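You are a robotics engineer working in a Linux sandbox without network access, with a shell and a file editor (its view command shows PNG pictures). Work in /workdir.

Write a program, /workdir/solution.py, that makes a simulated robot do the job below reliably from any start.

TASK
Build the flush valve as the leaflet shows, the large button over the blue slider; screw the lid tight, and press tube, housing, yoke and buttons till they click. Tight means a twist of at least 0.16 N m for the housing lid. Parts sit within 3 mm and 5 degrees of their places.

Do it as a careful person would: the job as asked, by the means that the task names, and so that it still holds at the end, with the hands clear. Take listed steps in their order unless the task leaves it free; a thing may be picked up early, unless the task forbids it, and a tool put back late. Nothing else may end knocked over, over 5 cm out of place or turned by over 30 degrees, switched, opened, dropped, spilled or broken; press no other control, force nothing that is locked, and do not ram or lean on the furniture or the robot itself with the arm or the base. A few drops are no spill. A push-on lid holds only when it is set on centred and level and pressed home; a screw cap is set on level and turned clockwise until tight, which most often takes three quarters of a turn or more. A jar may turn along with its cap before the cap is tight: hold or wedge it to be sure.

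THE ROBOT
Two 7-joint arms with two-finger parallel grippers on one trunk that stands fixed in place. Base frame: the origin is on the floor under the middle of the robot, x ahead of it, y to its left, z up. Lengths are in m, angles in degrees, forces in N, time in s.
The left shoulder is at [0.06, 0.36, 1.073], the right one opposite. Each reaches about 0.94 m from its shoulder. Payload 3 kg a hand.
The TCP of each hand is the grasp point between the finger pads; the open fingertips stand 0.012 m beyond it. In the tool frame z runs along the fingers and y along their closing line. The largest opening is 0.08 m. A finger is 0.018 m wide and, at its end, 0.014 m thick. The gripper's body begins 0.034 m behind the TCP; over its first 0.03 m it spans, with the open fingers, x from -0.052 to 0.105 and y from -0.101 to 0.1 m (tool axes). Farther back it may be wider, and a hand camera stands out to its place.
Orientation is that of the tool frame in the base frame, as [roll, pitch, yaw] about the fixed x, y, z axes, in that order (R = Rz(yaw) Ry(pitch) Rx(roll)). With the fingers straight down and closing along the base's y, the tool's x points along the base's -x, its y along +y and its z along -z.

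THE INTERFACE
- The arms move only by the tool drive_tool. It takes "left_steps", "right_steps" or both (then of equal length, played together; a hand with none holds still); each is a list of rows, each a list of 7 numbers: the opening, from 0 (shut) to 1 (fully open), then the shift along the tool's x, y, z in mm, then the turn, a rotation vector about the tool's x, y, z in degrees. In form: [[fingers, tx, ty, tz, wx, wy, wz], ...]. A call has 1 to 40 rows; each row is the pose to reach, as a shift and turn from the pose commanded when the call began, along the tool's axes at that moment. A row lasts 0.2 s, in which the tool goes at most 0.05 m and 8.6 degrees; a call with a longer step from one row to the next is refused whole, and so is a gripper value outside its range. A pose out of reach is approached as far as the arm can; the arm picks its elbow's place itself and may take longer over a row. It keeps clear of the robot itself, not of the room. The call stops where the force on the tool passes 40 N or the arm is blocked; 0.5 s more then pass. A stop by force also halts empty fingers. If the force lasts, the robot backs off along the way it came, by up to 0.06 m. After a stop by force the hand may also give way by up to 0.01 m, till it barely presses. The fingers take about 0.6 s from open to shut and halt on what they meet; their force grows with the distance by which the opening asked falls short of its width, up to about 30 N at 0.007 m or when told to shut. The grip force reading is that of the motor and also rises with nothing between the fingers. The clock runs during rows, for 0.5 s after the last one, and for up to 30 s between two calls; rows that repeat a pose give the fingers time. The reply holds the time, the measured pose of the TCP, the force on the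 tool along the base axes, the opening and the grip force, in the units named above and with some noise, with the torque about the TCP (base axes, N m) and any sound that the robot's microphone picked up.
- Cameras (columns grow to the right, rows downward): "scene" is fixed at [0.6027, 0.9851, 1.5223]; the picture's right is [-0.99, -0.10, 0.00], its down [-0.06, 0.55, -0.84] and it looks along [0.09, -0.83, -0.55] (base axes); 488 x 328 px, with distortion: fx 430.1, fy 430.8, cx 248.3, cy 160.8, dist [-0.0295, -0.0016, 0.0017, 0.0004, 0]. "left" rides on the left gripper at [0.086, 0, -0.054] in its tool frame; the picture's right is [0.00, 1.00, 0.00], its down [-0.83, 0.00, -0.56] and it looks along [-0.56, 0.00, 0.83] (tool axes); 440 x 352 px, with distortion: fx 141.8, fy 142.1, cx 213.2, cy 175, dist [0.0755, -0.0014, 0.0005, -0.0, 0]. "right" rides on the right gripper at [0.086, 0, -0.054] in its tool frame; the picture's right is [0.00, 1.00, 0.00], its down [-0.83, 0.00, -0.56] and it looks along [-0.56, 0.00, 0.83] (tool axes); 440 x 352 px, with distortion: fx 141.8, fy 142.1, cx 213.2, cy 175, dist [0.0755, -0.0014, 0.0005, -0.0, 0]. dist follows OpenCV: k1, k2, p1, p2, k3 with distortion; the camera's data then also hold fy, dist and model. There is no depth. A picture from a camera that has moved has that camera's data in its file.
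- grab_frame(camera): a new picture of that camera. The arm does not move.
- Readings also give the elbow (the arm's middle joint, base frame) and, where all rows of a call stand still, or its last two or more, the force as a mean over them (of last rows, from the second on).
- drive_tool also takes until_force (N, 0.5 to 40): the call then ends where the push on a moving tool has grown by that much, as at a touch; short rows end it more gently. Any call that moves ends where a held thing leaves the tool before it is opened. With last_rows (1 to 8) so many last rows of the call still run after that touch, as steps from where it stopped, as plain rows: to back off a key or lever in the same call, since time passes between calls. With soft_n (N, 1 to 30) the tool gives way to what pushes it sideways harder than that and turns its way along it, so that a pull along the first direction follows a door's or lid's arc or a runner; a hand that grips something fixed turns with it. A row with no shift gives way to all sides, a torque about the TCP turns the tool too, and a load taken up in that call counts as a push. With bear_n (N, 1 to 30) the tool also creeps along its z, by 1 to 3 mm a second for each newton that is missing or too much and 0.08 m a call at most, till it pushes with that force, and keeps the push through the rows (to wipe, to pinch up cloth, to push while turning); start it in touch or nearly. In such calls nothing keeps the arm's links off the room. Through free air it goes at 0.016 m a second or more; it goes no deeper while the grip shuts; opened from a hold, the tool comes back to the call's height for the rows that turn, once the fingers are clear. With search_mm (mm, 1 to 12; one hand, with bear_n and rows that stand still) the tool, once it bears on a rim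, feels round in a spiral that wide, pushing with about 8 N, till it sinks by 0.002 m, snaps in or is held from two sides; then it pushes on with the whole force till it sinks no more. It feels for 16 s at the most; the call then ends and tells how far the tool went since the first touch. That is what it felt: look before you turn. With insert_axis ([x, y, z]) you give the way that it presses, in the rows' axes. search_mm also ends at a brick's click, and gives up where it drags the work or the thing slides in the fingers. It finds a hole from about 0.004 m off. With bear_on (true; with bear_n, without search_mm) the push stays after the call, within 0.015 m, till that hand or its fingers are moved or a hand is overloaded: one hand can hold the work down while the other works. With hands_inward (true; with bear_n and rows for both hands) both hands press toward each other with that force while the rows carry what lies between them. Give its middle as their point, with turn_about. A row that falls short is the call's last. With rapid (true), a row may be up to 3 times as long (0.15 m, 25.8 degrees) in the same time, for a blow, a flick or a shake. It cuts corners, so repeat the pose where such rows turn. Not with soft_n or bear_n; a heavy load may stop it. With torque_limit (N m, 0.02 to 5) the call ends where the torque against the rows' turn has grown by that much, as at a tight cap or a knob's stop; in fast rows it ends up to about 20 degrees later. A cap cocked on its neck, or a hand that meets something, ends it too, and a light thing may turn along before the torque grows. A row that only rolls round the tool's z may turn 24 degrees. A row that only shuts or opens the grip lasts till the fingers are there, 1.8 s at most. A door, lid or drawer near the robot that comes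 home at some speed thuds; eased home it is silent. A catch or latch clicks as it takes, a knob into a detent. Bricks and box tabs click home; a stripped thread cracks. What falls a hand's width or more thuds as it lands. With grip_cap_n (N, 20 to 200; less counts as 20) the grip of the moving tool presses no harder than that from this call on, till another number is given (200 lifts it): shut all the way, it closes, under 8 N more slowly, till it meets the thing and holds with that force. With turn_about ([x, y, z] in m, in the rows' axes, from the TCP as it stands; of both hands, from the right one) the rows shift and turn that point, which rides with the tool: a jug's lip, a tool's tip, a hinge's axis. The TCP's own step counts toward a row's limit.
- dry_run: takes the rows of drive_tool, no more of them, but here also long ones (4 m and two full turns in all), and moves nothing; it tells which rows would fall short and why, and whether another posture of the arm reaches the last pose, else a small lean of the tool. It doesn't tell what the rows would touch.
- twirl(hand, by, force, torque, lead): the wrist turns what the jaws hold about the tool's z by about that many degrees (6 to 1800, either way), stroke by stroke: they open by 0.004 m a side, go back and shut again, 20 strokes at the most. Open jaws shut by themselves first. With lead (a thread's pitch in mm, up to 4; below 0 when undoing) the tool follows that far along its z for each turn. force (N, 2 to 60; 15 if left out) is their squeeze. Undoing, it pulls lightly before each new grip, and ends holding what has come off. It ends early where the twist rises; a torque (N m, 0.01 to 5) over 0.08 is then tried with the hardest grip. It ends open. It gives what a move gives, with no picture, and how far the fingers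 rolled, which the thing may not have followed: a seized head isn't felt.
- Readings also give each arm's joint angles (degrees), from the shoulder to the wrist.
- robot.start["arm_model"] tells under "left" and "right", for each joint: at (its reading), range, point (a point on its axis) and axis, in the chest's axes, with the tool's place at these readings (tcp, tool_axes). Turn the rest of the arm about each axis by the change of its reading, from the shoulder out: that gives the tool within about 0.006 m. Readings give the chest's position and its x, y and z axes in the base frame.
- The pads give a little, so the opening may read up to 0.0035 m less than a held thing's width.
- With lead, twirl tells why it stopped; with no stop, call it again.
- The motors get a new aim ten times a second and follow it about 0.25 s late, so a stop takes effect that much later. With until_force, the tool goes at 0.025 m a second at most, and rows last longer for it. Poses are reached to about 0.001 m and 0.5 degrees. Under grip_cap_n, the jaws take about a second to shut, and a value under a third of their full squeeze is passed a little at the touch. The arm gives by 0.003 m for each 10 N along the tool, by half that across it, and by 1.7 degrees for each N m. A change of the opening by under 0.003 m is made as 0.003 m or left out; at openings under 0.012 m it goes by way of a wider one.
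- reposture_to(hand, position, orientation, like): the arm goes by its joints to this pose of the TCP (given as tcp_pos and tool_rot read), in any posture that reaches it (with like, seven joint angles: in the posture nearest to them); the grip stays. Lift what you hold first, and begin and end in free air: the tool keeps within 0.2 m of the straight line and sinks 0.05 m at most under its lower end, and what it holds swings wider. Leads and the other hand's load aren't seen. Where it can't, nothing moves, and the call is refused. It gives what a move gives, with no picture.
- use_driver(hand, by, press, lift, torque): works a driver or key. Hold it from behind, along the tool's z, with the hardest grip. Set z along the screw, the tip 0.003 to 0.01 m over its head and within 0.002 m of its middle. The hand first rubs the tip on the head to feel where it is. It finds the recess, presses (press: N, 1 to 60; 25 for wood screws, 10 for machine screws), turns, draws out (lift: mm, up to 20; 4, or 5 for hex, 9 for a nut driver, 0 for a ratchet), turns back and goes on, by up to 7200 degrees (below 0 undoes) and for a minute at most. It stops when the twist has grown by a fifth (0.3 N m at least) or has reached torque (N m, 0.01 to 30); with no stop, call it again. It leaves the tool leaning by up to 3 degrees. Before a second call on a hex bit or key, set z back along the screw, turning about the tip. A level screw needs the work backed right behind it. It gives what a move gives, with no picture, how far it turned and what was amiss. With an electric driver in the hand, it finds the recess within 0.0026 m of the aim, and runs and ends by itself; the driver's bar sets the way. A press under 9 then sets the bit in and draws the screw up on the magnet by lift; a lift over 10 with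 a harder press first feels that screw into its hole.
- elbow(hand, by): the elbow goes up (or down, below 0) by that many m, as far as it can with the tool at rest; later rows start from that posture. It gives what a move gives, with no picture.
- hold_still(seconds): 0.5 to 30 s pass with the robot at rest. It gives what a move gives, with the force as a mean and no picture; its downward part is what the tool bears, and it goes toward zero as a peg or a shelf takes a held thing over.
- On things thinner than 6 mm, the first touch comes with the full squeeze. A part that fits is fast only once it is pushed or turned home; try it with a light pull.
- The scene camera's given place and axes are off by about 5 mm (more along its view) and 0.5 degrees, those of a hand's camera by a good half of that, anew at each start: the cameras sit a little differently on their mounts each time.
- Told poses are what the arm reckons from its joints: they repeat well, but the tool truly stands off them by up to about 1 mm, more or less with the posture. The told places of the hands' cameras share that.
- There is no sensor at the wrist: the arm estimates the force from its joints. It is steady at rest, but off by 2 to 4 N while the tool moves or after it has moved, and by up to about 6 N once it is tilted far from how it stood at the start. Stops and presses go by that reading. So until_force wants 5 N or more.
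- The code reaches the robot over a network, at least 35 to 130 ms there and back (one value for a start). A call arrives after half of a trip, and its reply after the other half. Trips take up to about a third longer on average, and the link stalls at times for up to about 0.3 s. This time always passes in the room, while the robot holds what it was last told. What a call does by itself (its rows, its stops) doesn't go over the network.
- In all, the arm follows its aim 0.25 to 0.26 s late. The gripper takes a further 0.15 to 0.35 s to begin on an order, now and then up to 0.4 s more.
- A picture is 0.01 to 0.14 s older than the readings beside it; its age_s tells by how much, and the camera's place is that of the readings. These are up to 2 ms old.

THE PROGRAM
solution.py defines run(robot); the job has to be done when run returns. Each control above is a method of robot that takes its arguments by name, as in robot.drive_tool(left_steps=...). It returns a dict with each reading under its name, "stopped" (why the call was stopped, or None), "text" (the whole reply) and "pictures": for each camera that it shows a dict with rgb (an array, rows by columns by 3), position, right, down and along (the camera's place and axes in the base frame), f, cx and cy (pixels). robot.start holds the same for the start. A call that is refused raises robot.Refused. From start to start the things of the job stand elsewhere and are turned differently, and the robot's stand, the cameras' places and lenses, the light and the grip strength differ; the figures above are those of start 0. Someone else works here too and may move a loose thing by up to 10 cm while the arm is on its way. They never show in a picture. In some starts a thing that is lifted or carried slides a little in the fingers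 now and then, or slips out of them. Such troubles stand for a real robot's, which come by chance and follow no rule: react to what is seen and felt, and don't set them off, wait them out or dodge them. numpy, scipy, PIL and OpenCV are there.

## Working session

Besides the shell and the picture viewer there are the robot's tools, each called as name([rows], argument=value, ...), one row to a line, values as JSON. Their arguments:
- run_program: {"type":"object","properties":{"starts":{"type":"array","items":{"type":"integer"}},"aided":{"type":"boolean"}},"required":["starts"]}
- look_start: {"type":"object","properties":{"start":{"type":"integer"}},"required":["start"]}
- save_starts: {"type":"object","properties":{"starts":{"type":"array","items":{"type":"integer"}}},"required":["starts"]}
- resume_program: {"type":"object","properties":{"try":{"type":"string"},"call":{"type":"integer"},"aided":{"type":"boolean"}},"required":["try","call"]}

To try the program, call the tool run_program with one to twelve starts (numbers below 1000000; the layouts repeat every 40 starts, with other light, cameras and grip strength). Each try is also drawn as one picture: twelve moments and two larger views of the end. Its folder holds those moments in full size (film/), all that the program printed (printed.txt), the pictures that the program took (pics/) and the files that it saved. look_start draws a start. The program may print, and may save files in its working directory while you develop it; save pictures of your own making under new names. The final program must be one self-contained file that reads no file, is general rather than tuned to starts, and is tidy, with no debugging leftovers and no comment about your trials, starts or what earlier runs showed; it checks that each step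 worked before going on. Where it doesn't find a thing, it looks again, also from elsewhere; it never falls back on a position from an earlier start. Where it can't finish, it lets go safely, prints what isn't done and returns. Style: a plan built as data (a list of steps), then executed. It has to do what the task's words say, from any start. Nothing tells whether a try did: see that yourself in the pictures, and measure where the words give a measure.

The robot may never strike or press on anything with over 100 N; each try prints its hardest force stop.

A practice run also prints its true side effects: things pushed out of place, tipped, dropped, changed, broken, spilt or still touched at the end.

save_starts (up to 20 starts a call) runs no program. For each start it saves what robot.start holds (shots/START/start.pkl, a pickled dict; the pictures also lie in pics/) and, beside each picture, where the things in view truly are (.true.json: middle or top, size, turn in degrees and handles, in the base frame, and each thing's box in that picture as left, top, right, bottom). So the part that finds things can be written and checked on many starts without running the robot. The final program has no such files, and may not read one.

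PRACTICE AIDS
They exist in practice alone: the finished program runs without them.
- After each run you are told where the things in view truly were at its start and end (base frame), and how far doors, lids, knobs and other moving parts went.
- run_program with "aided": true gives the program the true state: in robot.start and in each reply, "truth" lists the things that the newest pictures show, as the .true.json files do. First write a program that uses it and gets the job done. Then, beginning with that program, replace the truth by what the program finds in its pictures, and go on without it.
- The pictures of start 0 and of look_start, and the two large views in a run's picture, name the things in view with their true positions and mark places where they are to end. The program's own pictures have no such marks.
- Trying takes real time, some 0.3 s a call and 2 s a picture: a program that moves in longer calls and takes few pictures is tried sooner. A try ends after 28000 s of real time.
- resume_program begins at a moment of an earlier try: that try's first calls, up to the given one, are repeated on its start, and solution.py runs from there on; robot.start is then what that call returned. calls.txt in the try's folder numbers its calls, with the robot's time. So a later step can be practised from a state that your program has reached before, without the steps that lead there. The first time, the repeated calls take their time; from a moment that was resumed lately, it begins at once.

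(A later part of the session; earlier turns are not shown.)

```bash
cd /workdir && cat src/h_job.py; cat rec.py
```

```text
# ---------------------------------------------------------------- the job

STAND = {"stand": np.eye(4), "tube": shift(-58 * MM, 0, 16 * MM),
         "post #1": shift(4 * MM, 0, 8 * MM), "post #2": shift(58 * MM, 0, 8 * MM)}
# What stands on the table, large things first, with the turns to try; 0 is square to the robot.
LAYOUT = [({"leaflet foot": np.eye(4)}, range(-35, 36, 5)), (STAND, range(-180, 180, 6))] + [
    ({name: np.eye(4)}, turns) for name, turns in (
        ("seat", range(-45, 45, 10)), ("housing", range(-90, 90, 10)), ("yoke", range(-90, 90, 8)),
        ("lid", [0]), ("float", [0]), ("seal", [0]),
        ("blue slider", range(-90, 90, 15)), ("green slider", range(-90, 90, 15)),
        ("large button", range(-90, 90, 15)), ("small button", range(-90, 90, 15)))]
LOOKOUTS = {"left": [(0.70, 0.15)], "right": [(0.70, -0.10), (0.72, -0.33)]}
FEELERS = [np.zeros(3)] + [apply(spin(Z, turn), 1.3 * MM * X) for turn in (0, 180, 60, 240, 120, 300)]
SEEN = 0.35
PITCH = 3 * MM
PUSH = 23


def on_table(body, turn=0):
    """A gauge for a body that rests on the table, from a guess that is turned by so much."""
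    points = body.points()
    pivot = frame((points.min(0) + points.max(0)) / 2) if tilt_of(body.pose) > 30 else frame(body.pose[:3, 3])
    if turn:
        body = Body(body.parts, pivot @ spin(Z, turn) @ inverse(pivot) @ body.pose)
    turnless = all(map(is_round, body.parts)) and abs(body.pose[2, 2]) > 0.9
    return Gauge(body, (10, 10, 0, 0, 0, 0 if turnless else 10), pivot)


def top_of(*bodies):
    return max(body.points()[:, 2].max() for body in bodies)


class Job:
    def __init__(self, robot):
        self.left, self.right, self.bench = Hand(robot, "left"), Hand(robot, "right"), Bench()
        self.hands, self.clicked = (self.left, self.right), set()

    # ---- getting about

    def travel(self, hand, goal):
        """Rise, go across clear of everything, and come down to goal."""
        room, start = Room(self.bench.bodies), hand.pose
        for z in np.arange(max(start[2, 3], goal[2, 3]), 1.2, 0.01):
            up, over = at_height(start, z), at_height(goal, z)
            if z > 1.05 or not any(room.tightness(hand.sweeps(pose)) for pose in [up, *hand.route(up, over, 0.02)]):
                break
        hand.go(up, over, goal)

    def park(self, hand):
        goal = shift(0.63, 0.6 * hand.sign, 1.0) @ pointing_down(0)
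        if distance(hand.pose, goal) > 0.01:
            self.travel(hand, goal)

    def use(self, hand):
        self.park(self.left if hand is self.right else self.right)
        hand.raise_elbow()
        return hand

    def circle(self, hand, x, y, z, count=3):
        """Pictures from all round, with the tool upright at this place or as near as it gets."""
        room, tool = Room(self.bench.bodies), shift(x, y, z) @ pointing_down(0)
        while tool[2, 3] < 1.05 and any(room.tightness(hand.sweeps(tool @ spin(Z, turn))) for turn in range(0, 360, 15)):
            tool = shift(z=0.01) @ tool
        while hand.spare_reach(tool) < 0:
            tool = frame(-0.01 * unit(hand.stretch(tool) * (1, 1, 0))) @ tool
        turn = np.copysign(360 / count, hand.swing(hand.pose))
        self.travel(self.use(hand), tool @ spin(Z, hand.swing(tool) - turn * (count - 1) / 2))
        views = [hand.look()]
        for _ in range(count - 1):
            hand.roll(turn)
            views.append(hand.look())
        return views

    # ---- looking

    def sweep(self):
        views = [view for hand in self.hands for x, y in LOOKOUTS[hand.side] for view in self.circle(hand, x, y, 0.95, 4)]
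        for view in views:
            view.camera.tables.append(view.table_colour())
        return views

    def refresh(self, name, views, turns=(0,), **options):
        """Measure anew where the body stands that this part belongs to, trying these turns from how it stood."""
        body = self.bench.body_of(name)
        guesses = [on_table(Body(body.parts, body.pose), turn) for turn in turns]
        if len(guesses) > 1:
            guesses = [self.bench.best_fit(views, guesses, reaches=(5, 3, 2, 1.5))]
        gauge = self.bench.best_fit(views, guesses, **options)
        if gauge.score < SEEN:
            raise Lost(name)
        body.pose = gauge.body.pose

    def inspect(self, turns=range(-40, 41, 10)):
        """Measure the valve from close by and all round."""
        valve = self.bench.valve
        views = self.circle(self.right, *valve.pose[:2, 3], top_of(valve) + 0.03)
        self.refresh("seat", views, turns, calibrate=True)

    def guesses(self, body, maps):
        """Where the maps show a body, for each way in which it can rest; for a part also its way onto the valve."""
        name, room = next(iter(body.parts)), Room(self.bench.without(*body.parts))
        if kind_of(name) in HANDLING:
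            rests, turns = resting_poses(name), range(0, 360, 12)
        else:
            rests, turns = [standing(0, 0, yaw_of(body.pose))], range(-42, 43, 6)
        for rest in rests:
            poses = [rest] if is_round(name) and abs(rest[2, 2]) > 0.9 else [spin(Z, turn) @ rest for turn in turns]
            score, found = maps.find(body.parts, poses, room)
            if score > 0.15:
                yield on_table(found)
        for step in FITTINGS:
            if step.part == name and step.on in self.bench.valve.parts:
                for height in np.arange(0, step.mouth + 4, 4) * MM:
                    pose = shift(z=height) @ self.bench.place_for(step, body.pose)
                    yield Gauge(single(name, pose), (2, 2, 2, 3, 3, 0 if is_round(name) else 3))

    def relocate(self, name):
        """Look for a part round its last place, then all over the table."""
        for hand in self.hands:
            if hand.load and name in hand.load.parts:
                self.release(hand) if hand.empty else self.put_away(hand)
        body = self.bench.body_of(name)
        near = body.pose[:2, 3]
        far = self.right.spare_reach(frame(body.pose[:3, 3]) @ pointing_down(0)) < -0.05 and near[1] > 0
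        hand = self.left if far else self.right
        height = 0.96 + (hand.load.points()[:, 2].max() if hand.load else 0)
        for wide in (False, True):
            views = self.sweep() if wide else self.circle(hand, *near, height, 4)
            maps = Survey(views) if wide else Survey(views, near - 0.2, near + 0.2)
            gauge = self.bench.best_fit(views, list(self.guesses(body, maps)))
            if gauge and gauge.score > SEEN + 0.1:
                body.pose = gauge.body.pose
                return self.inspect() if body is self.bench.valve else None
        raise Lost(name, "was not found")

    def check_load(self, hand, view, slides=(0,)):
        """Measure how the part sits in the fingers, were it to have slid down by so many mm."""
        name, = hand.load.parts
        guesses = [Gauge(single(name, shift(z=-slide * MM) @ hand.carried().pose), (0.7, 0.2, 1, 0.2, 1, 0), hand.pose)
                   for slide in slides]
        self.bench.best_fit([view], guesses, reaches=(3, 2, 1.5, 1.5))
        gauge = max(zip(slides, guesses), key=lambda each: each[1].score - 0.006 * each[0])[1]
        if gauge.score < 0.3:
            raise Lost(name, "does not sit in the fingers as it did")
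        if not handling_of(name).squeeze or gauge is not guesses[0]:
            hand.load.pose = inverse(hand.pose) @ gauge.body.pose

    # ---- handling

    def take(self, name, move):
        hand, planned = self.use(move.hand), self.bench.pose_of(name)
        width, squeeze = width_in(name, move.hold), handling_of(name).squeeze * MM
        hand.opening = min(width + 2 * PLAY, hand.WIDEST)
        tool = planned @ inverse(move.hold)
        alone = len(self.bench.body_of(name).parts) == 1
        for clearance in (0.08, 0.025):
            self.travel(hand, at_height(tool, top_of(single(name, planned)) + clearance))
            self.refresh(name, [hand.look()], range(0, handling_of(name).alike, 90) if alone else [0])
            change = inverse(planned) @ self.bench.pose_of(name)
            if np.linalg.norm(change[:3, 3]) > 8 * MM or np.linalg.norm(turn_of(change)) > 12:
                raise Mishap(f"the {name} has moved")
            tool = self.bench.pose_of(name) @ inverse(move.hold)
        hand.go(at_height(tool, hand.pose[2, 3]))
        hand.lower(tool[2, 3], 8, pace=4 * MM)
        if hand.pose[2, 3] > tool[2, 3] + 2.5 * MM:
            hand.rise(0.04)
            raise Lost(name, "could not be reached")
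        hand.grip(squeeze)
        if not squeeze and abs(hand.width - width) > 3.5 * MM:
            hand.grip(width + 2 * PLAY)
            hand.rise(0.04)
            raise Lost(name, "was not gripped as meant")
        off = inverse(hand.pose) @ tool
        hand.load = self.bench.detach(name)
        hand.load.pose = shift(off[0, 3], 0, off[2, 3]) @ spin(Y, turn_of(off)[1]) @ move.hold
        self.check_load(hand, hand.look())
        hand.rise(0.03, pace=0.01)

    def release(self, hand):
        part, (name,) = hand.carried(), hand.load.parts
        opening = width_in(name, hand.load.pose) + PLAY
        hand.load = None
        self.bench.bodies.append(part)
        hand.grip(opening)
        hand.rise(max(top_of(part) + 0.025 - hand.pose[2, 3], 0.02), pace=0.01)
        return part

    def set_down(self, hand, target):
        self.travel(hand, shift(z=0.025) @ target @ inverse(hand.load.pose))
        hand.lower(max(hand.pose[2, 3] + TABLE - hand.carried().points()[:, 2].min() - 2 * MM, TABLE + 0.014), 6)
        part = self.release(hand)
        part.pose = standing(*part.pose[:2, 3], yaw_of(part.pose))

    def way_aside(self, name, also=()):
        """The cheapest move of a part to a spot where the right hand takes it easily."""
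        part = single(name, self.bench.pose_of(name))
        return cheapest(self.bench.move(hand, name, self.bench.free_spot(part, (hand, self.right), also))
                        for hand in (self.right, self.left))

    def fetch(self, step):
        """Get a part into the right hand, by way of a free spot if that is better."""
        for _ in range(3):
            upright = tilt_of(self.bench.pose_of(step.part)) < 20
            move = upright and self.bench.move(self.right, step.part, self.bench.targets(step))
            aside = None if move and move.cost < DETOUR else self.way_aside(step.part)
            best = cheapest([move, aside])
            if not best:
                break
            self.take(step.part, best)
            if best is move:
                return
            self.set_down(best.hand, best.target)
        raise Mishap(f"there is no way to take the {step.part}")

    def insert(self, step):
        """Put the part that the right hand holds in its place."""
        hand, bench = self.use(self.right), self.bench
        move = Planner(hand, step.part, Room(bench.bodies)).placing(hand.pose, hand.load.pose, bench.targets(step))
        if not move:
            self.put_away(hand)
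            raise Mishap(f"the {step.part} has to be taken anew")

        def goal(height):
            return shift(z=(height - step.drop) * MM) @ move.target @ inverse(hand.load.pose)

        self.travel(hand, goal(step.mouth + 12))
        view = hand.look()
        self.check_load(hand, view, slides=(0, 3, 6, 9))
        gauge = on_table(Body(bench.valve.parts, bench.valve.pose))
        fit([view], [gauge], hand.carried().scene())
        if gauge.score < SEEN or distance(gauge.body.pose, bench.valve.pose) > 2 * MM:
            raise Lost("seat")
        home, hover, hand.clicks = goal(step.drop)[2, 3], goal(step.mouth + 7), 0
        entered = home + min(step.mouth / 2, 7) * MM
        for offset in FEELERS:
            hand.aim(frame(offset) @ hover)
            hand.lower(home - (0 if step.drop else 3 * MM), 7)
            if hand.pose[2, 3] < entered:
                break
            hover = at_height(hover, hand.pose[2, 3] + 3 * MM)
            hand.rise(3 * MM)
        else:
            hand.aim(hover)
            hand.search(8, 4)
            hand.lower(home, 7)
        if hand.pose[2, 3] > entered:
            hand.go(at_height(hand.pose, goal(step.mouth + 12)[2, 3]), pace=0.01)
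            self.inspect()
            raise Mishap(f"the {step.part} did not go in")
        if step.press:
            hand.lower(home - 0.025, step.press, pace=MM)
        if hand.clicks:
            self.clicked.add(step.part)
        self.release(hand)

    def put_away(self, hand):
        name, = hand.load.parts
        spots = self.bench.free_spot(hand.carried(), (hand, self.right))
        move = Planner(hand, name, Room(self.bench.bodies)).placing(hand.pose, hand.load.pose, spots)
        self.set_down(hand, move.target if move else standing(*spots[0][1][:2, 3], yaw_of(hand.carried().pose)))

    def verify(self, step):
        """See that the part sits in its place, and count it to the valve."""
        bench, name = self.bench, step.part
        valve, part = bench.valve, bench.body_of(name)
        place = inverse(valve.pose) @ bench.place_for(step, part.pose)
        part.pose = valve.pose @ place
        views = self.circle(self.right, *valve.pose[:2, 3], top_of(valve, part) + 0.03)
        whole = on_table(Body({**valve.parts, name: place}, valve.pose))
        bench.measure(views, [whole], reaches=(5, 4, 3, 2))
        if whole.score < SEEN:
            raise Lost("seat")
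        valve.pose, part.pose = whole.body.pose, whole.body.place(name)
        gauge = Gauge(part, (2, 2, 2, 1, 1, 0 if is_round(name) else 3))
        bench.measure(views, [on_table(valve), gauge], calibrate=True, reaches=(3, 2, 1.5, 1.5))
        if name not in self.clicked and (gauge.score < SEEN or not bench.in_place(step)):
            raise Lost(name, "does not sit in its place")
        off = inverse(valve.pose @ place) @ part.pose
        bench.detach(name)
        valve.parts[name] = place @ standing(*off[:2, 3], yaw_of(off), 0)

    # ---- steps

    def survey(self):
        """Find everything on the table, and with that how the cameras sit on the hands."""
        views, bodies = self.sweep(), []
        maps = Survey(views)
        for parts, turns in LAYOUT:
            score, body = maps.find(dict(parts), [standing(0, 0, turn - 90) for turn in turns], Room(bodies))
            if score < 0.2:
                raise Mishap(f"the {next(iter(parts))} was not found")
            bodies.append(single("leaflet", body.pose) if "leaflet foot" in parts else body)
        self.bench.bodies = bodies
        self.bench.measure(views, [on_table(body) for body in bodies[1:]], calibrate=True)

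    def make_room(self, steps):
        """Set aside the parts that the growing valve would bar the way to."""
        future = copy.deepcopy(self.bench)
        for step in steps:
            move = future.move(self.right, step.part, future.targets(step))
            near = np.linalg.norm((future.pose_of(step.part) - future.valve.pose)[:2, 3]) < 0.17
            if near and "housing" in future.valve.parts and (not move or move.cost > DETOUR):
                aside = self.way_aside(step.part, [future.valve])
                if aside:
                    self.take(step.part, aside)
                    self.set_down(aside.hand, aside.target)
            future.attach(step.part, step.on, step.pose)

    def install(self, step):
        if not self.right.load and not self.bench.in_place(step):
            self.fetch(step)
        if self.right.load:
            self.insert(step)
        self.verify(step)

    def press(self, step):
        """Press a part down with the fingertips, if it has not clicked yet."""
        hand, part = self.right, single(step.part, self.bench.pose_of(step.part))
        if step.part in self.clicked:
            return
        hand.opening, hand.clicks = step.tips * MM, 0
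        tool = min((shift(*part.pose[:2, 3], top_of(part) + 0.03) @ pointing_down(yaw_of(part.pose) + turn)
                    for turn in (0, 180)), key=lambda pose: abs(hand.swing(pose)))
        self.travel(self.use(hand), tool)
        hand.lower(top_of(part) - 0.015, 33, pace=MM)
        hand.rise(0.03)
        self.inspect([0])
        if not hand.clicks:
            print(f"No click was heard from the {step.part}.")

    def stroke(self, by, **options):
        """Take the lid anew and turn it clockwise under a push.

        Tells if the twist stopped that, and how far the valve turned along while the fingers stayed on the lid."""
        hand, valve = self.right, self.bench.valve
        width = 2 * SHAPES["lid"][0].outer[0]
        tool = frame(apply(valve.place("lid"), Z * 20 * MM)) @ pointing_down(0)
        tool = tool @ spin(Z, hand.swing(tool) - by / 2)
        hand.opening = width + 2 * PLAY
        self.travel(self.use(hand), shift(z=0.03) @ tool)
        hand.lower(tool[2, 3], 8, pace=4 * MM)
        hand.grip(0)
        if abs(hand.width - width) > 4 * MM or hand.pose[2, 3] > tool[2, 3] + 3 * MM:
            hand.grip(width + 2 * PLAY)
            hand.rise(0.04)
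            raise Lost("seat")
        hand.send([np.zeros(6)] * 3, bear_n=PUSH, bear_on=True)
        hand.roll(by, bear_n=PUSH, **options)
        stopped, sunk = bool(hand.stopped), (by / 2 - hand.swing(hand.pose)) / 360 * PITCH
        held = hand.pose[2, 3] > tool[2, 3] - sunk - 6 * MM
        hand.grip(width + 2 * PLAY)
        hand.rise(0.03)
        lowest = valve.parts["housing"] @ shift(z=SHAPES["housing"][0].z[1])
        valve.parts["lid"] = at_height(lowest, max(lowest[2, 3], valve.parts["lid"][2, 3] - sunk))
        before = yaw_of(valve.pose)
        self.inspect(range(0, -min(by + 10, 160), -14))
        return stopped, held * wrap(before - yaw_of(valve.pose))

    def tighten(self):
        """Pressed down with PUSH the valve holds on the table up to about 0.24 N m: once it turns along, the lid is tight."""
        for _ in range(9):
            snug, spun = self.stroke(250, pace=8, torque_limit=0.18)
            if (snug or spun > 20) and self.stroke(50, pace=4)[1] > 28:
                return
        raise Mishap("the lid did not get tight")

    def attempt(self, action, *details):
        """Carry out a step; after a mishap look for what is missing and begin the step again."""
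        lost = []
        for _ in range(8):
            try:
                while lost:
                    self.relocate(lost[-1])
                    lost.pop()
                getattr(self, action)(*details)
                return True
            except Mishap as mishap:
                print(f"{action}: {mishap}")
                if isinstance(mishap, Lost) and mishap.part not in lost:
                    lost.append(mishap.part)
        return False

    def finish(self):
        for hand in self.hands:
            if hand.load:
                self.release(hand) if hand.empty else self.put_away(hand)
            self.park(hand)


FITTINGS = [
    Fitting("seal", "seat", (0, 34), mouth=9),
    Fitting("tube", "seal", (0, 4), mouth=11, press=26),
    Fitting("float", "tube", (0, 18), mouth=78, drop=18),
    Fitting("housing", "seat", (0, 34), mouth=100, press=30, tips=36),
    Fitting("lid", "housing", (0, 87), mouth=13),
    Fitting("post #1", "housing", (-40.8, 30), mouth=14.5),
    Fitting("post #2", "housing", (40.8, 30), mouth=14.5),
    Fitting("blue slider", "housing", (-40.8, 44.5), mouth=65.5, drop=11),
    Fitting("green slider", "housing", (40.8, 44.5), mouth=65.5, drop=11),
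    Fitting("yoke", "housing", (0, 102.5), mouth=7.5, press=25, tips=22),
    Fitting("large button", "yoke", (-12.3, 16.5), mouth=8.3, press=20),
    Fitting("small button", "yoke", (17.8, 16.5), mouth=8.3, press=20),
]
PLAN = [("survey",), ("make_room", FITTINGS), ("inspect",)]
for fitting in FITTINGS:
    PLAN += [("install", fitting)] + [("press", fitting)] * bool(fitting.press) + [("tighten",)] * (fitting.part == "lid")


def run(robot):
    job = Job(robot)
    for index, step in enumerate(PLAN):
        if not job.attempt(*step):
            print("Not done:", ", ".join(" ".join([action, *(each.part for each in details if isinstance(each, Fitting))])
                                         for action, *details in PLAN[index:]))
            break
    job.attempt("finish")


# ================= development recorder (never part of the final program)
import pickle as _pk, traceback as _tb, time as _time
_LOG = open("trace.txt", "w"); _REC = {"calls": [], "fits": []}; _N = [0]; _TRUTH = {}; _LAST = {}; _JOB = []
def _log(*a): print(*a, file=_LOG, flush=True)
_NAMES={'valve seat':'seat','valve seal':'seal','ring float':'float','guide post':'post','level slider':'slider','lift tube':'tube','valve housing':'housing','housing lid':'lid','button yoke':'yoke','large push button':'large button','small push button':'small button','post stand':'stand'}
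def _r(v, k=1): return np.round(np.asarray(v, float), k).tolist()
def _tname(n): return "slider" if "slider" in n else kind_of(n)
def _centre(n, P): return apply(P, Z * SHAPES[kind_of(n)][-1].z[1] / 2)
def _err(n, P):
    ts = _TRUTH.get(_tname(n))
    if not ts: return ""
    c = _centre(n, P); t = min(ts, key=lambda t: np.linalg.norm(c - t["centre"]))
    return f"err{_r((c - t['centre']) * 1000)} yaw{wrap(yaw_of(P) - t['yaw']):.0f} tilt{t['tilt']}"
def _watch():
    if not _JOB: return
    known = [(n, b.place(n)) for b in _JOB[0].bench.bodies + [h.carried() for h in _JOB[0].hands if h.load] for n in b.parts]
    for k, ts in _TRUTH.items():
        for t in ts:
            ds = [np.linalg.norm(_centre(n, P) - t["centre"]) for n, P in known if _tname(n) == k]
            key = (k, tuple(np.round(t["centre"], 2)))
            if ds and min(ds) > 0.008 and key not in _LAST: _LAST[key] = 1; _log(f"!!TRUTH #{_N[0]} {k} is {min(ds)*1000:.0f} mm off, at {t['centre']} yaw {t['yaw']} tilt {t['tilt']}")
class _Robot:
    def __init__(s, robot):
        s.r = robot; s.start = robot.start; s.Refused = robot.Refused
        _REC["start"] = {k: v for k, v in robot.start.items() if k != "pictures"}
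    def __getattr__(s, name):
        def call(**kw):
            _N[0] += 1
            rep = getattr(s.r, name)(**kw)
            _REC["calls"].append((name, kw, {k: v for k, v in rep.items() if k != "pictures"}))
            if name == "grab_frame":
                _TRUTH.clear()
                for t in rep.get("truth") or []: _TRUTH.setdefault(_NAMES.get(t["name"]), []).append(t)
                for p in rep["pictures"].values(): p["call"] = _N[0]
                _watch()
            elif name != "dry_run":
                h = kw.get("hand") or ("left" if "left_steps" in kw else "right"); rows = kw.get(h + "_steps", [[0]])
                heard = [l for l in rep["text"].split("\n") if l.startswith("heard") or "went since" in l]
                o = {k: v for k, v in kw.items() if not k.endswith("_steps") and k != "insert_axis"}; q = rep[h+'_joint angles']
                st = (rep['stopped'] or '').replace("stopped in row", "S").replace("(right hand): ", "").replace("the force on the tool changed by as much as", "touch")[:60]
                _log(f"   #{_N[0]} t{rep['clock']:.0f} {h[0]} n{len(rows)} {o or ''} p{_r(rep[h+'_tcp_pos'],4)} F{rep[h+'_wrist_force']} Tz{rep[h+'_wrist_torque'][2]} w{rep[h+'_grip_width']} q{q[1]:.0f},{q[2]:.0f},{q[4]:.0f},{q[5]:.0f},{q[6]:.0f} {heard or ''} {st}")
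            return rep
        return call
_view_init = View.__init__
def _vi(self, picture, camera, tool, width, load=()):
    _view_init(self, picture, camera, tool, width, load); self.meta = (picture["call"], tool, width)
View.__init__ = _vi
_fit = fit
def _tell(views, g, b, k, extra=""):
    names = list(g.body.parts); n = names[-1]; P = g.body.place(n); d = inverse(b) @ g.body.pose
    _log(f"  fit{k} v{views[-1].meta[0]}x{len(views)} {names[0]}{'..' + n if len(names) > 1 else ''} at{_r(P[:3,3],4)} {yaw_of(P):.1f} t{tilt_of(P):.0f} moved{_r((g.body.pose - b)[:3,3]*1000)}{_r(turn_of(d))} sc{g.score:.2f} {_err(n, P)} {extra}")
def fit(views, gauges, others=(), **kw):
    before = [g.body.pose.copy() for g in gauges]
    rec = dict(views=[(v.meta, v.camera.side, v.camera.error.copy(), v.camera.table, v.camera.certainty) for v in views], kw=kw,
               gauges=[(dict(g.body.parts), g.body.pose.copy(), g.slack, g.pivot.copy()) for g in gauges],
               others=[([k for k, s in SHAPES.items() if s is so][0], p) for so, p in others], truth={k: list(v) for k, v in _TRUTH.items()})
    _fit(views, gauges, others, **kw)
    rec["after"] = [(g.body.pose.copy(), g.score) for g in gauges]; _REC["fits"].append(rec)
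    for g, b in zip(gauges, before) if not _QUIET else (): _tell(views, g, b, len(_REC["fits"]) - 1)
    if kw.get("calibrate"): c = views[-1].camera; _log("  cam", _r(c.error[:3, 3] * 1000), _r(turn_of(c.error), 2))
_QUIET = []
_best = Bench.best_fit
def _bf(self, views, gauges, **kw):
    if len(gauges) < 2: return _best(self, views, gauges, **kw)
    _QUIET.append(1); n = len(_REC["fits"]); before = [g.body.pose.copy() for g in gauges]
    try: g = _best(self, views, gauges, **kw)
    finally: _QUIET.pop()
    k = [id(x) for x in gauges].index(id(g)); _tell(views, g, before[k], n + k, f"best{k} of{[int(100*x.score) for x in gauges]}")
    return g
Bench.best_fit = _bf
def _wrap(name):
    f = getattr(Job, name)
    def g(self, *a, **k):
        d = [x.part if isinstance(x, Fitting) else x if isinstance(x, str) else f"{x.hand.side} cost {x.cost:.1f} lean {tilt_of(self.bench.pose_of(a[0]) @ inverse(x.hold) @ spin(Y,180)):.0f}" if isinstance(x, Move) else "" for x in a]
        _log(f"{name.upper()} {' '.join(d)} cpu{_time.process_time():.0f}")
        try: return f(self, *a, **k)
        except Mishap as e:
            if not getattr(e, "told", 0): _log("!!MISHAP", e); e.told = 1
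            raise
    setattr(Job, name, g)
for _n in [n for n in "survey inspect make_room tighten stroke take set_down insert verify relocate put_away finish press".split() if hasattr(Job, n)]: _wrap(_n)
_hand_init = Hand.__init__
def _hi(self, robot, side): _hand_init(self, robot, side); self.camera.side = side
Hand.__init__ = _hi
_job_init = Job.__init__
def _ji(self, robot): _job_init(self, robot); _JOB.append(self)
Job.__init__ = _ji
_run = run
def run(robot):
    try: _run(_Robot(robot))
    except Exception: _log("!!CRASH", _tb.format_exc()); print(_tb.format_exc()[-600:])
    finally: _pk.dump(_REC, open("rec.pkl", "wb"))
```

```bash
cd /workdir && cat dev.py exp/drop.py; ls; ls runs | tail -30; nproc
```

```text
import glob, json, pickle, os
from PIL import Image
for _f in sorted(glob.glob('/workdir/src/[a-z]_*.py')):
    exec(compile(open(_f).read(),_f,'exec'))
from tools import tile, L, virt, project
def rpy(r): return Rotation.from_euler("xyz",r,degrees=True).as_matrix()
def overlay(view,bodies,c,half,n=480,gain=1.3,others=(),reach=1.5,raw=None):
    s=6; im=cv2.resize(np.clip(view.rgb*gain,0,255).astype(np.uint8),None,fx=s,fy=s,interpolation=cv2.INTER_CUBIC)
    scene=[i for b in bodies for i in b.scene()]+list(others)
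    for b in bodies:
        for solids,pose in b.scene():
            e=visible_edges(view,solids,pose,scene+[view.hand])
            if e is None or not len(e[0]): continue
            off,clear=seek_edges(view,e[0],e[1],e[2],reach)
            for u,nn,o,cl,ch in zip(view.project(e[0]),e[1],off,clear,e[2]):
                col=(255,0,0) if cl<0.2 else (0,255,0) if ch.any() else (0,200,255)
                q=lambda u:(int((u[0]+.5)*s*4-2),int((u[1]+.5)*s*4-2))
                if cl>=0.2: cv2.line(im,q(u),q(u+nn*o),(255,0,255),1,cv2.LINE_AA,2)
                cv2.circle(im,q(u),4,col,-1,cv2.LINE_AA,2)
    P=view.pose
    return virt(dict(rgb=im,position=P[:3,3],right=P[:3,0],down=P[:3,1],along=P[:3,2],dist=view.dist,f=view.focus[0]*s,fy=view.focus[1]*s,cx=(view.middle[0]+.5)*s-.5,cy=(view.middle[1]+.5)*s-.5),c,half,n)
class Run:
    def __init__(s,name):
        s.dir=f'/workdir/runs/{name}'; s.rec=L(s.dir+'/rec.pkl'); s.fits=s.rec['fits']; s.calls=s.rec['calls']
    def view(s,call,side,cam,tool=None,width=None,load=()):
        files=sorted((f for f in glob.glob(s.dir+'/pics/*.png') if '/000_' not in f),key=lambda f:int(os.path.basename(f).split('_')[0]))
        f=files[[i+1 for i,c in enumerate(s.calls) if c[0]=='grab_frame'].index(call)]
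        pic=json.load(open(f[:-3]+'json')); pic['rgb']=np.array(Image.open(f).convert('RGB'))
        assert np.linalg.norm(np.array(pic['position'])-apply(tool,np.array([.086,0,-.054])))<0.012,(f,call)
        v=View(pic,cam,tool,width,load); v.call=call; return v
    def camera(s,side):
        st=s.rec['start']; c=Camera(json.load(open(s.dir+f'/pics/000_{side}.json')),frame(st[side+'_tcp_pos'],rpy(st[side+'_tool_rot']))); c.side=side; return c
    def views(s,i,cams=None):
        cams={} if cams is None else cams; out=[]
        for (call,tool,width),side,err,table,cert in s.fits[i]['views']:
            if side not in cams:
                c=cams[side]=s.camera(side); c.tables=[table]
                if np.linalg.norm(err[:3,3])>0.05: c.mount,c.certainty=err.copy(),cert.copy()
            out.append(s.view(call,side,cams[side],tool,width))
        return out
    def bodies(s,i,after=False): return [Body(dict(p),(s.fits[i]['after'][k][0] if after else P).copy()) for k,(p,P,_,_) in enumerate(s.fits[i]['gauges'])]
    def others(s,i): return [(SHAPES[k],P) for k,P in s.fits[i]['others']]
    def truth(s,i,name): return s.fits[i]['truth'].get(name)


def run(robot):
    job = Job(robot); job.attempt("survey"); hand = job.right
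    feet = {"seal": .80, "tube": .81, "float": .89, "housing": .89, "lid": .89, "post": .84, "blue slider": .9, "green slider": .9, "yoke": .9, "large button": .915, "small button": .915}
    for step in FITTINGS:
        name = step.part
        try:
            P = job.bench.pose_of(name)
            spots = job.bench.free_spot(single(name, P), (job.right,))
            move = cheapest(job.bench.move(h, name, spots) for h in job.hands)
            job.take(name, move); hand = move.hand
            spot = move.target @ inverse(hand.load.pose)
            goal = shift(z=feet[kind_of(name)] - TABLE) @ spot
            job.travel(hand, shift(0, -0.1 * hand.sign * -1, 0) @ goal)
            poses = hand.route(hand.pose, shift(0, -0.06 * hand.sign, 0) @ goal, 0.03)
            steps = [inverse(hand.pose) @ p for p in poses]
            rows = [[0.0 if k < 1 else (hand.width + 0.008) / 0.08, *map(float, s[:3, 3] / MM), *map(float, turn_of(s))] for k, s in enumerate(steps + steps[-1:] * 4)]
            hand.load = None; hand.opening = hand.width + 0.008
            hand.order("drive_tool", **{hand.side + "_steps": rows})
            rep = robot.hold_still(seconds=3)
            rep = robot.grab_frame(camera=hand.side)
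            key = "slider" if "slider" in name else kind_of(name)
            t = min(_TRUTH.get(key, []), key=lambda t: np.linalg.norm(np.array(t["centre"][:2]) - spot[:2, 3]), default=None)
            print(name, "from", np.round(spot[:2, 3], 3), t)
            if t: job.bench.bodies.append(single(name, standing(*t["centre"][:2], t["yaw"])))
        except Mishap as e:
            print(name, e)
    views = job.sweep()
    fit(views, [on_table(job.bench.valve)], reaches=(2,))
    print({k: [(t["centre"], t["tilt"]) for t in v] for k, v in _TRUTH.items()})
__pycache__
build.sh
dev.py
dims.py
exp
old
p1.py
pics
rec.py
runs
shots
solution.py
src
start0
t2.py
t3.py
t4.py
t5.py
t6.py
t7.py
t8.py
t9.py
tmp
tools.py
017_start7
017_start8
017_start9
018_start2
019_start42
020_start42
021_start40
021_start41
021_start43
021_start44
021_start45
021_start46
021_start47
021_start48
021_start49
021_start50
021_start51
021_start52
022_start53
022_start54
022_start55
022_start56
022_start57
022_start58
022_start59
022_start60
023_start0
023_start1
023_start2
023_start3
2
```

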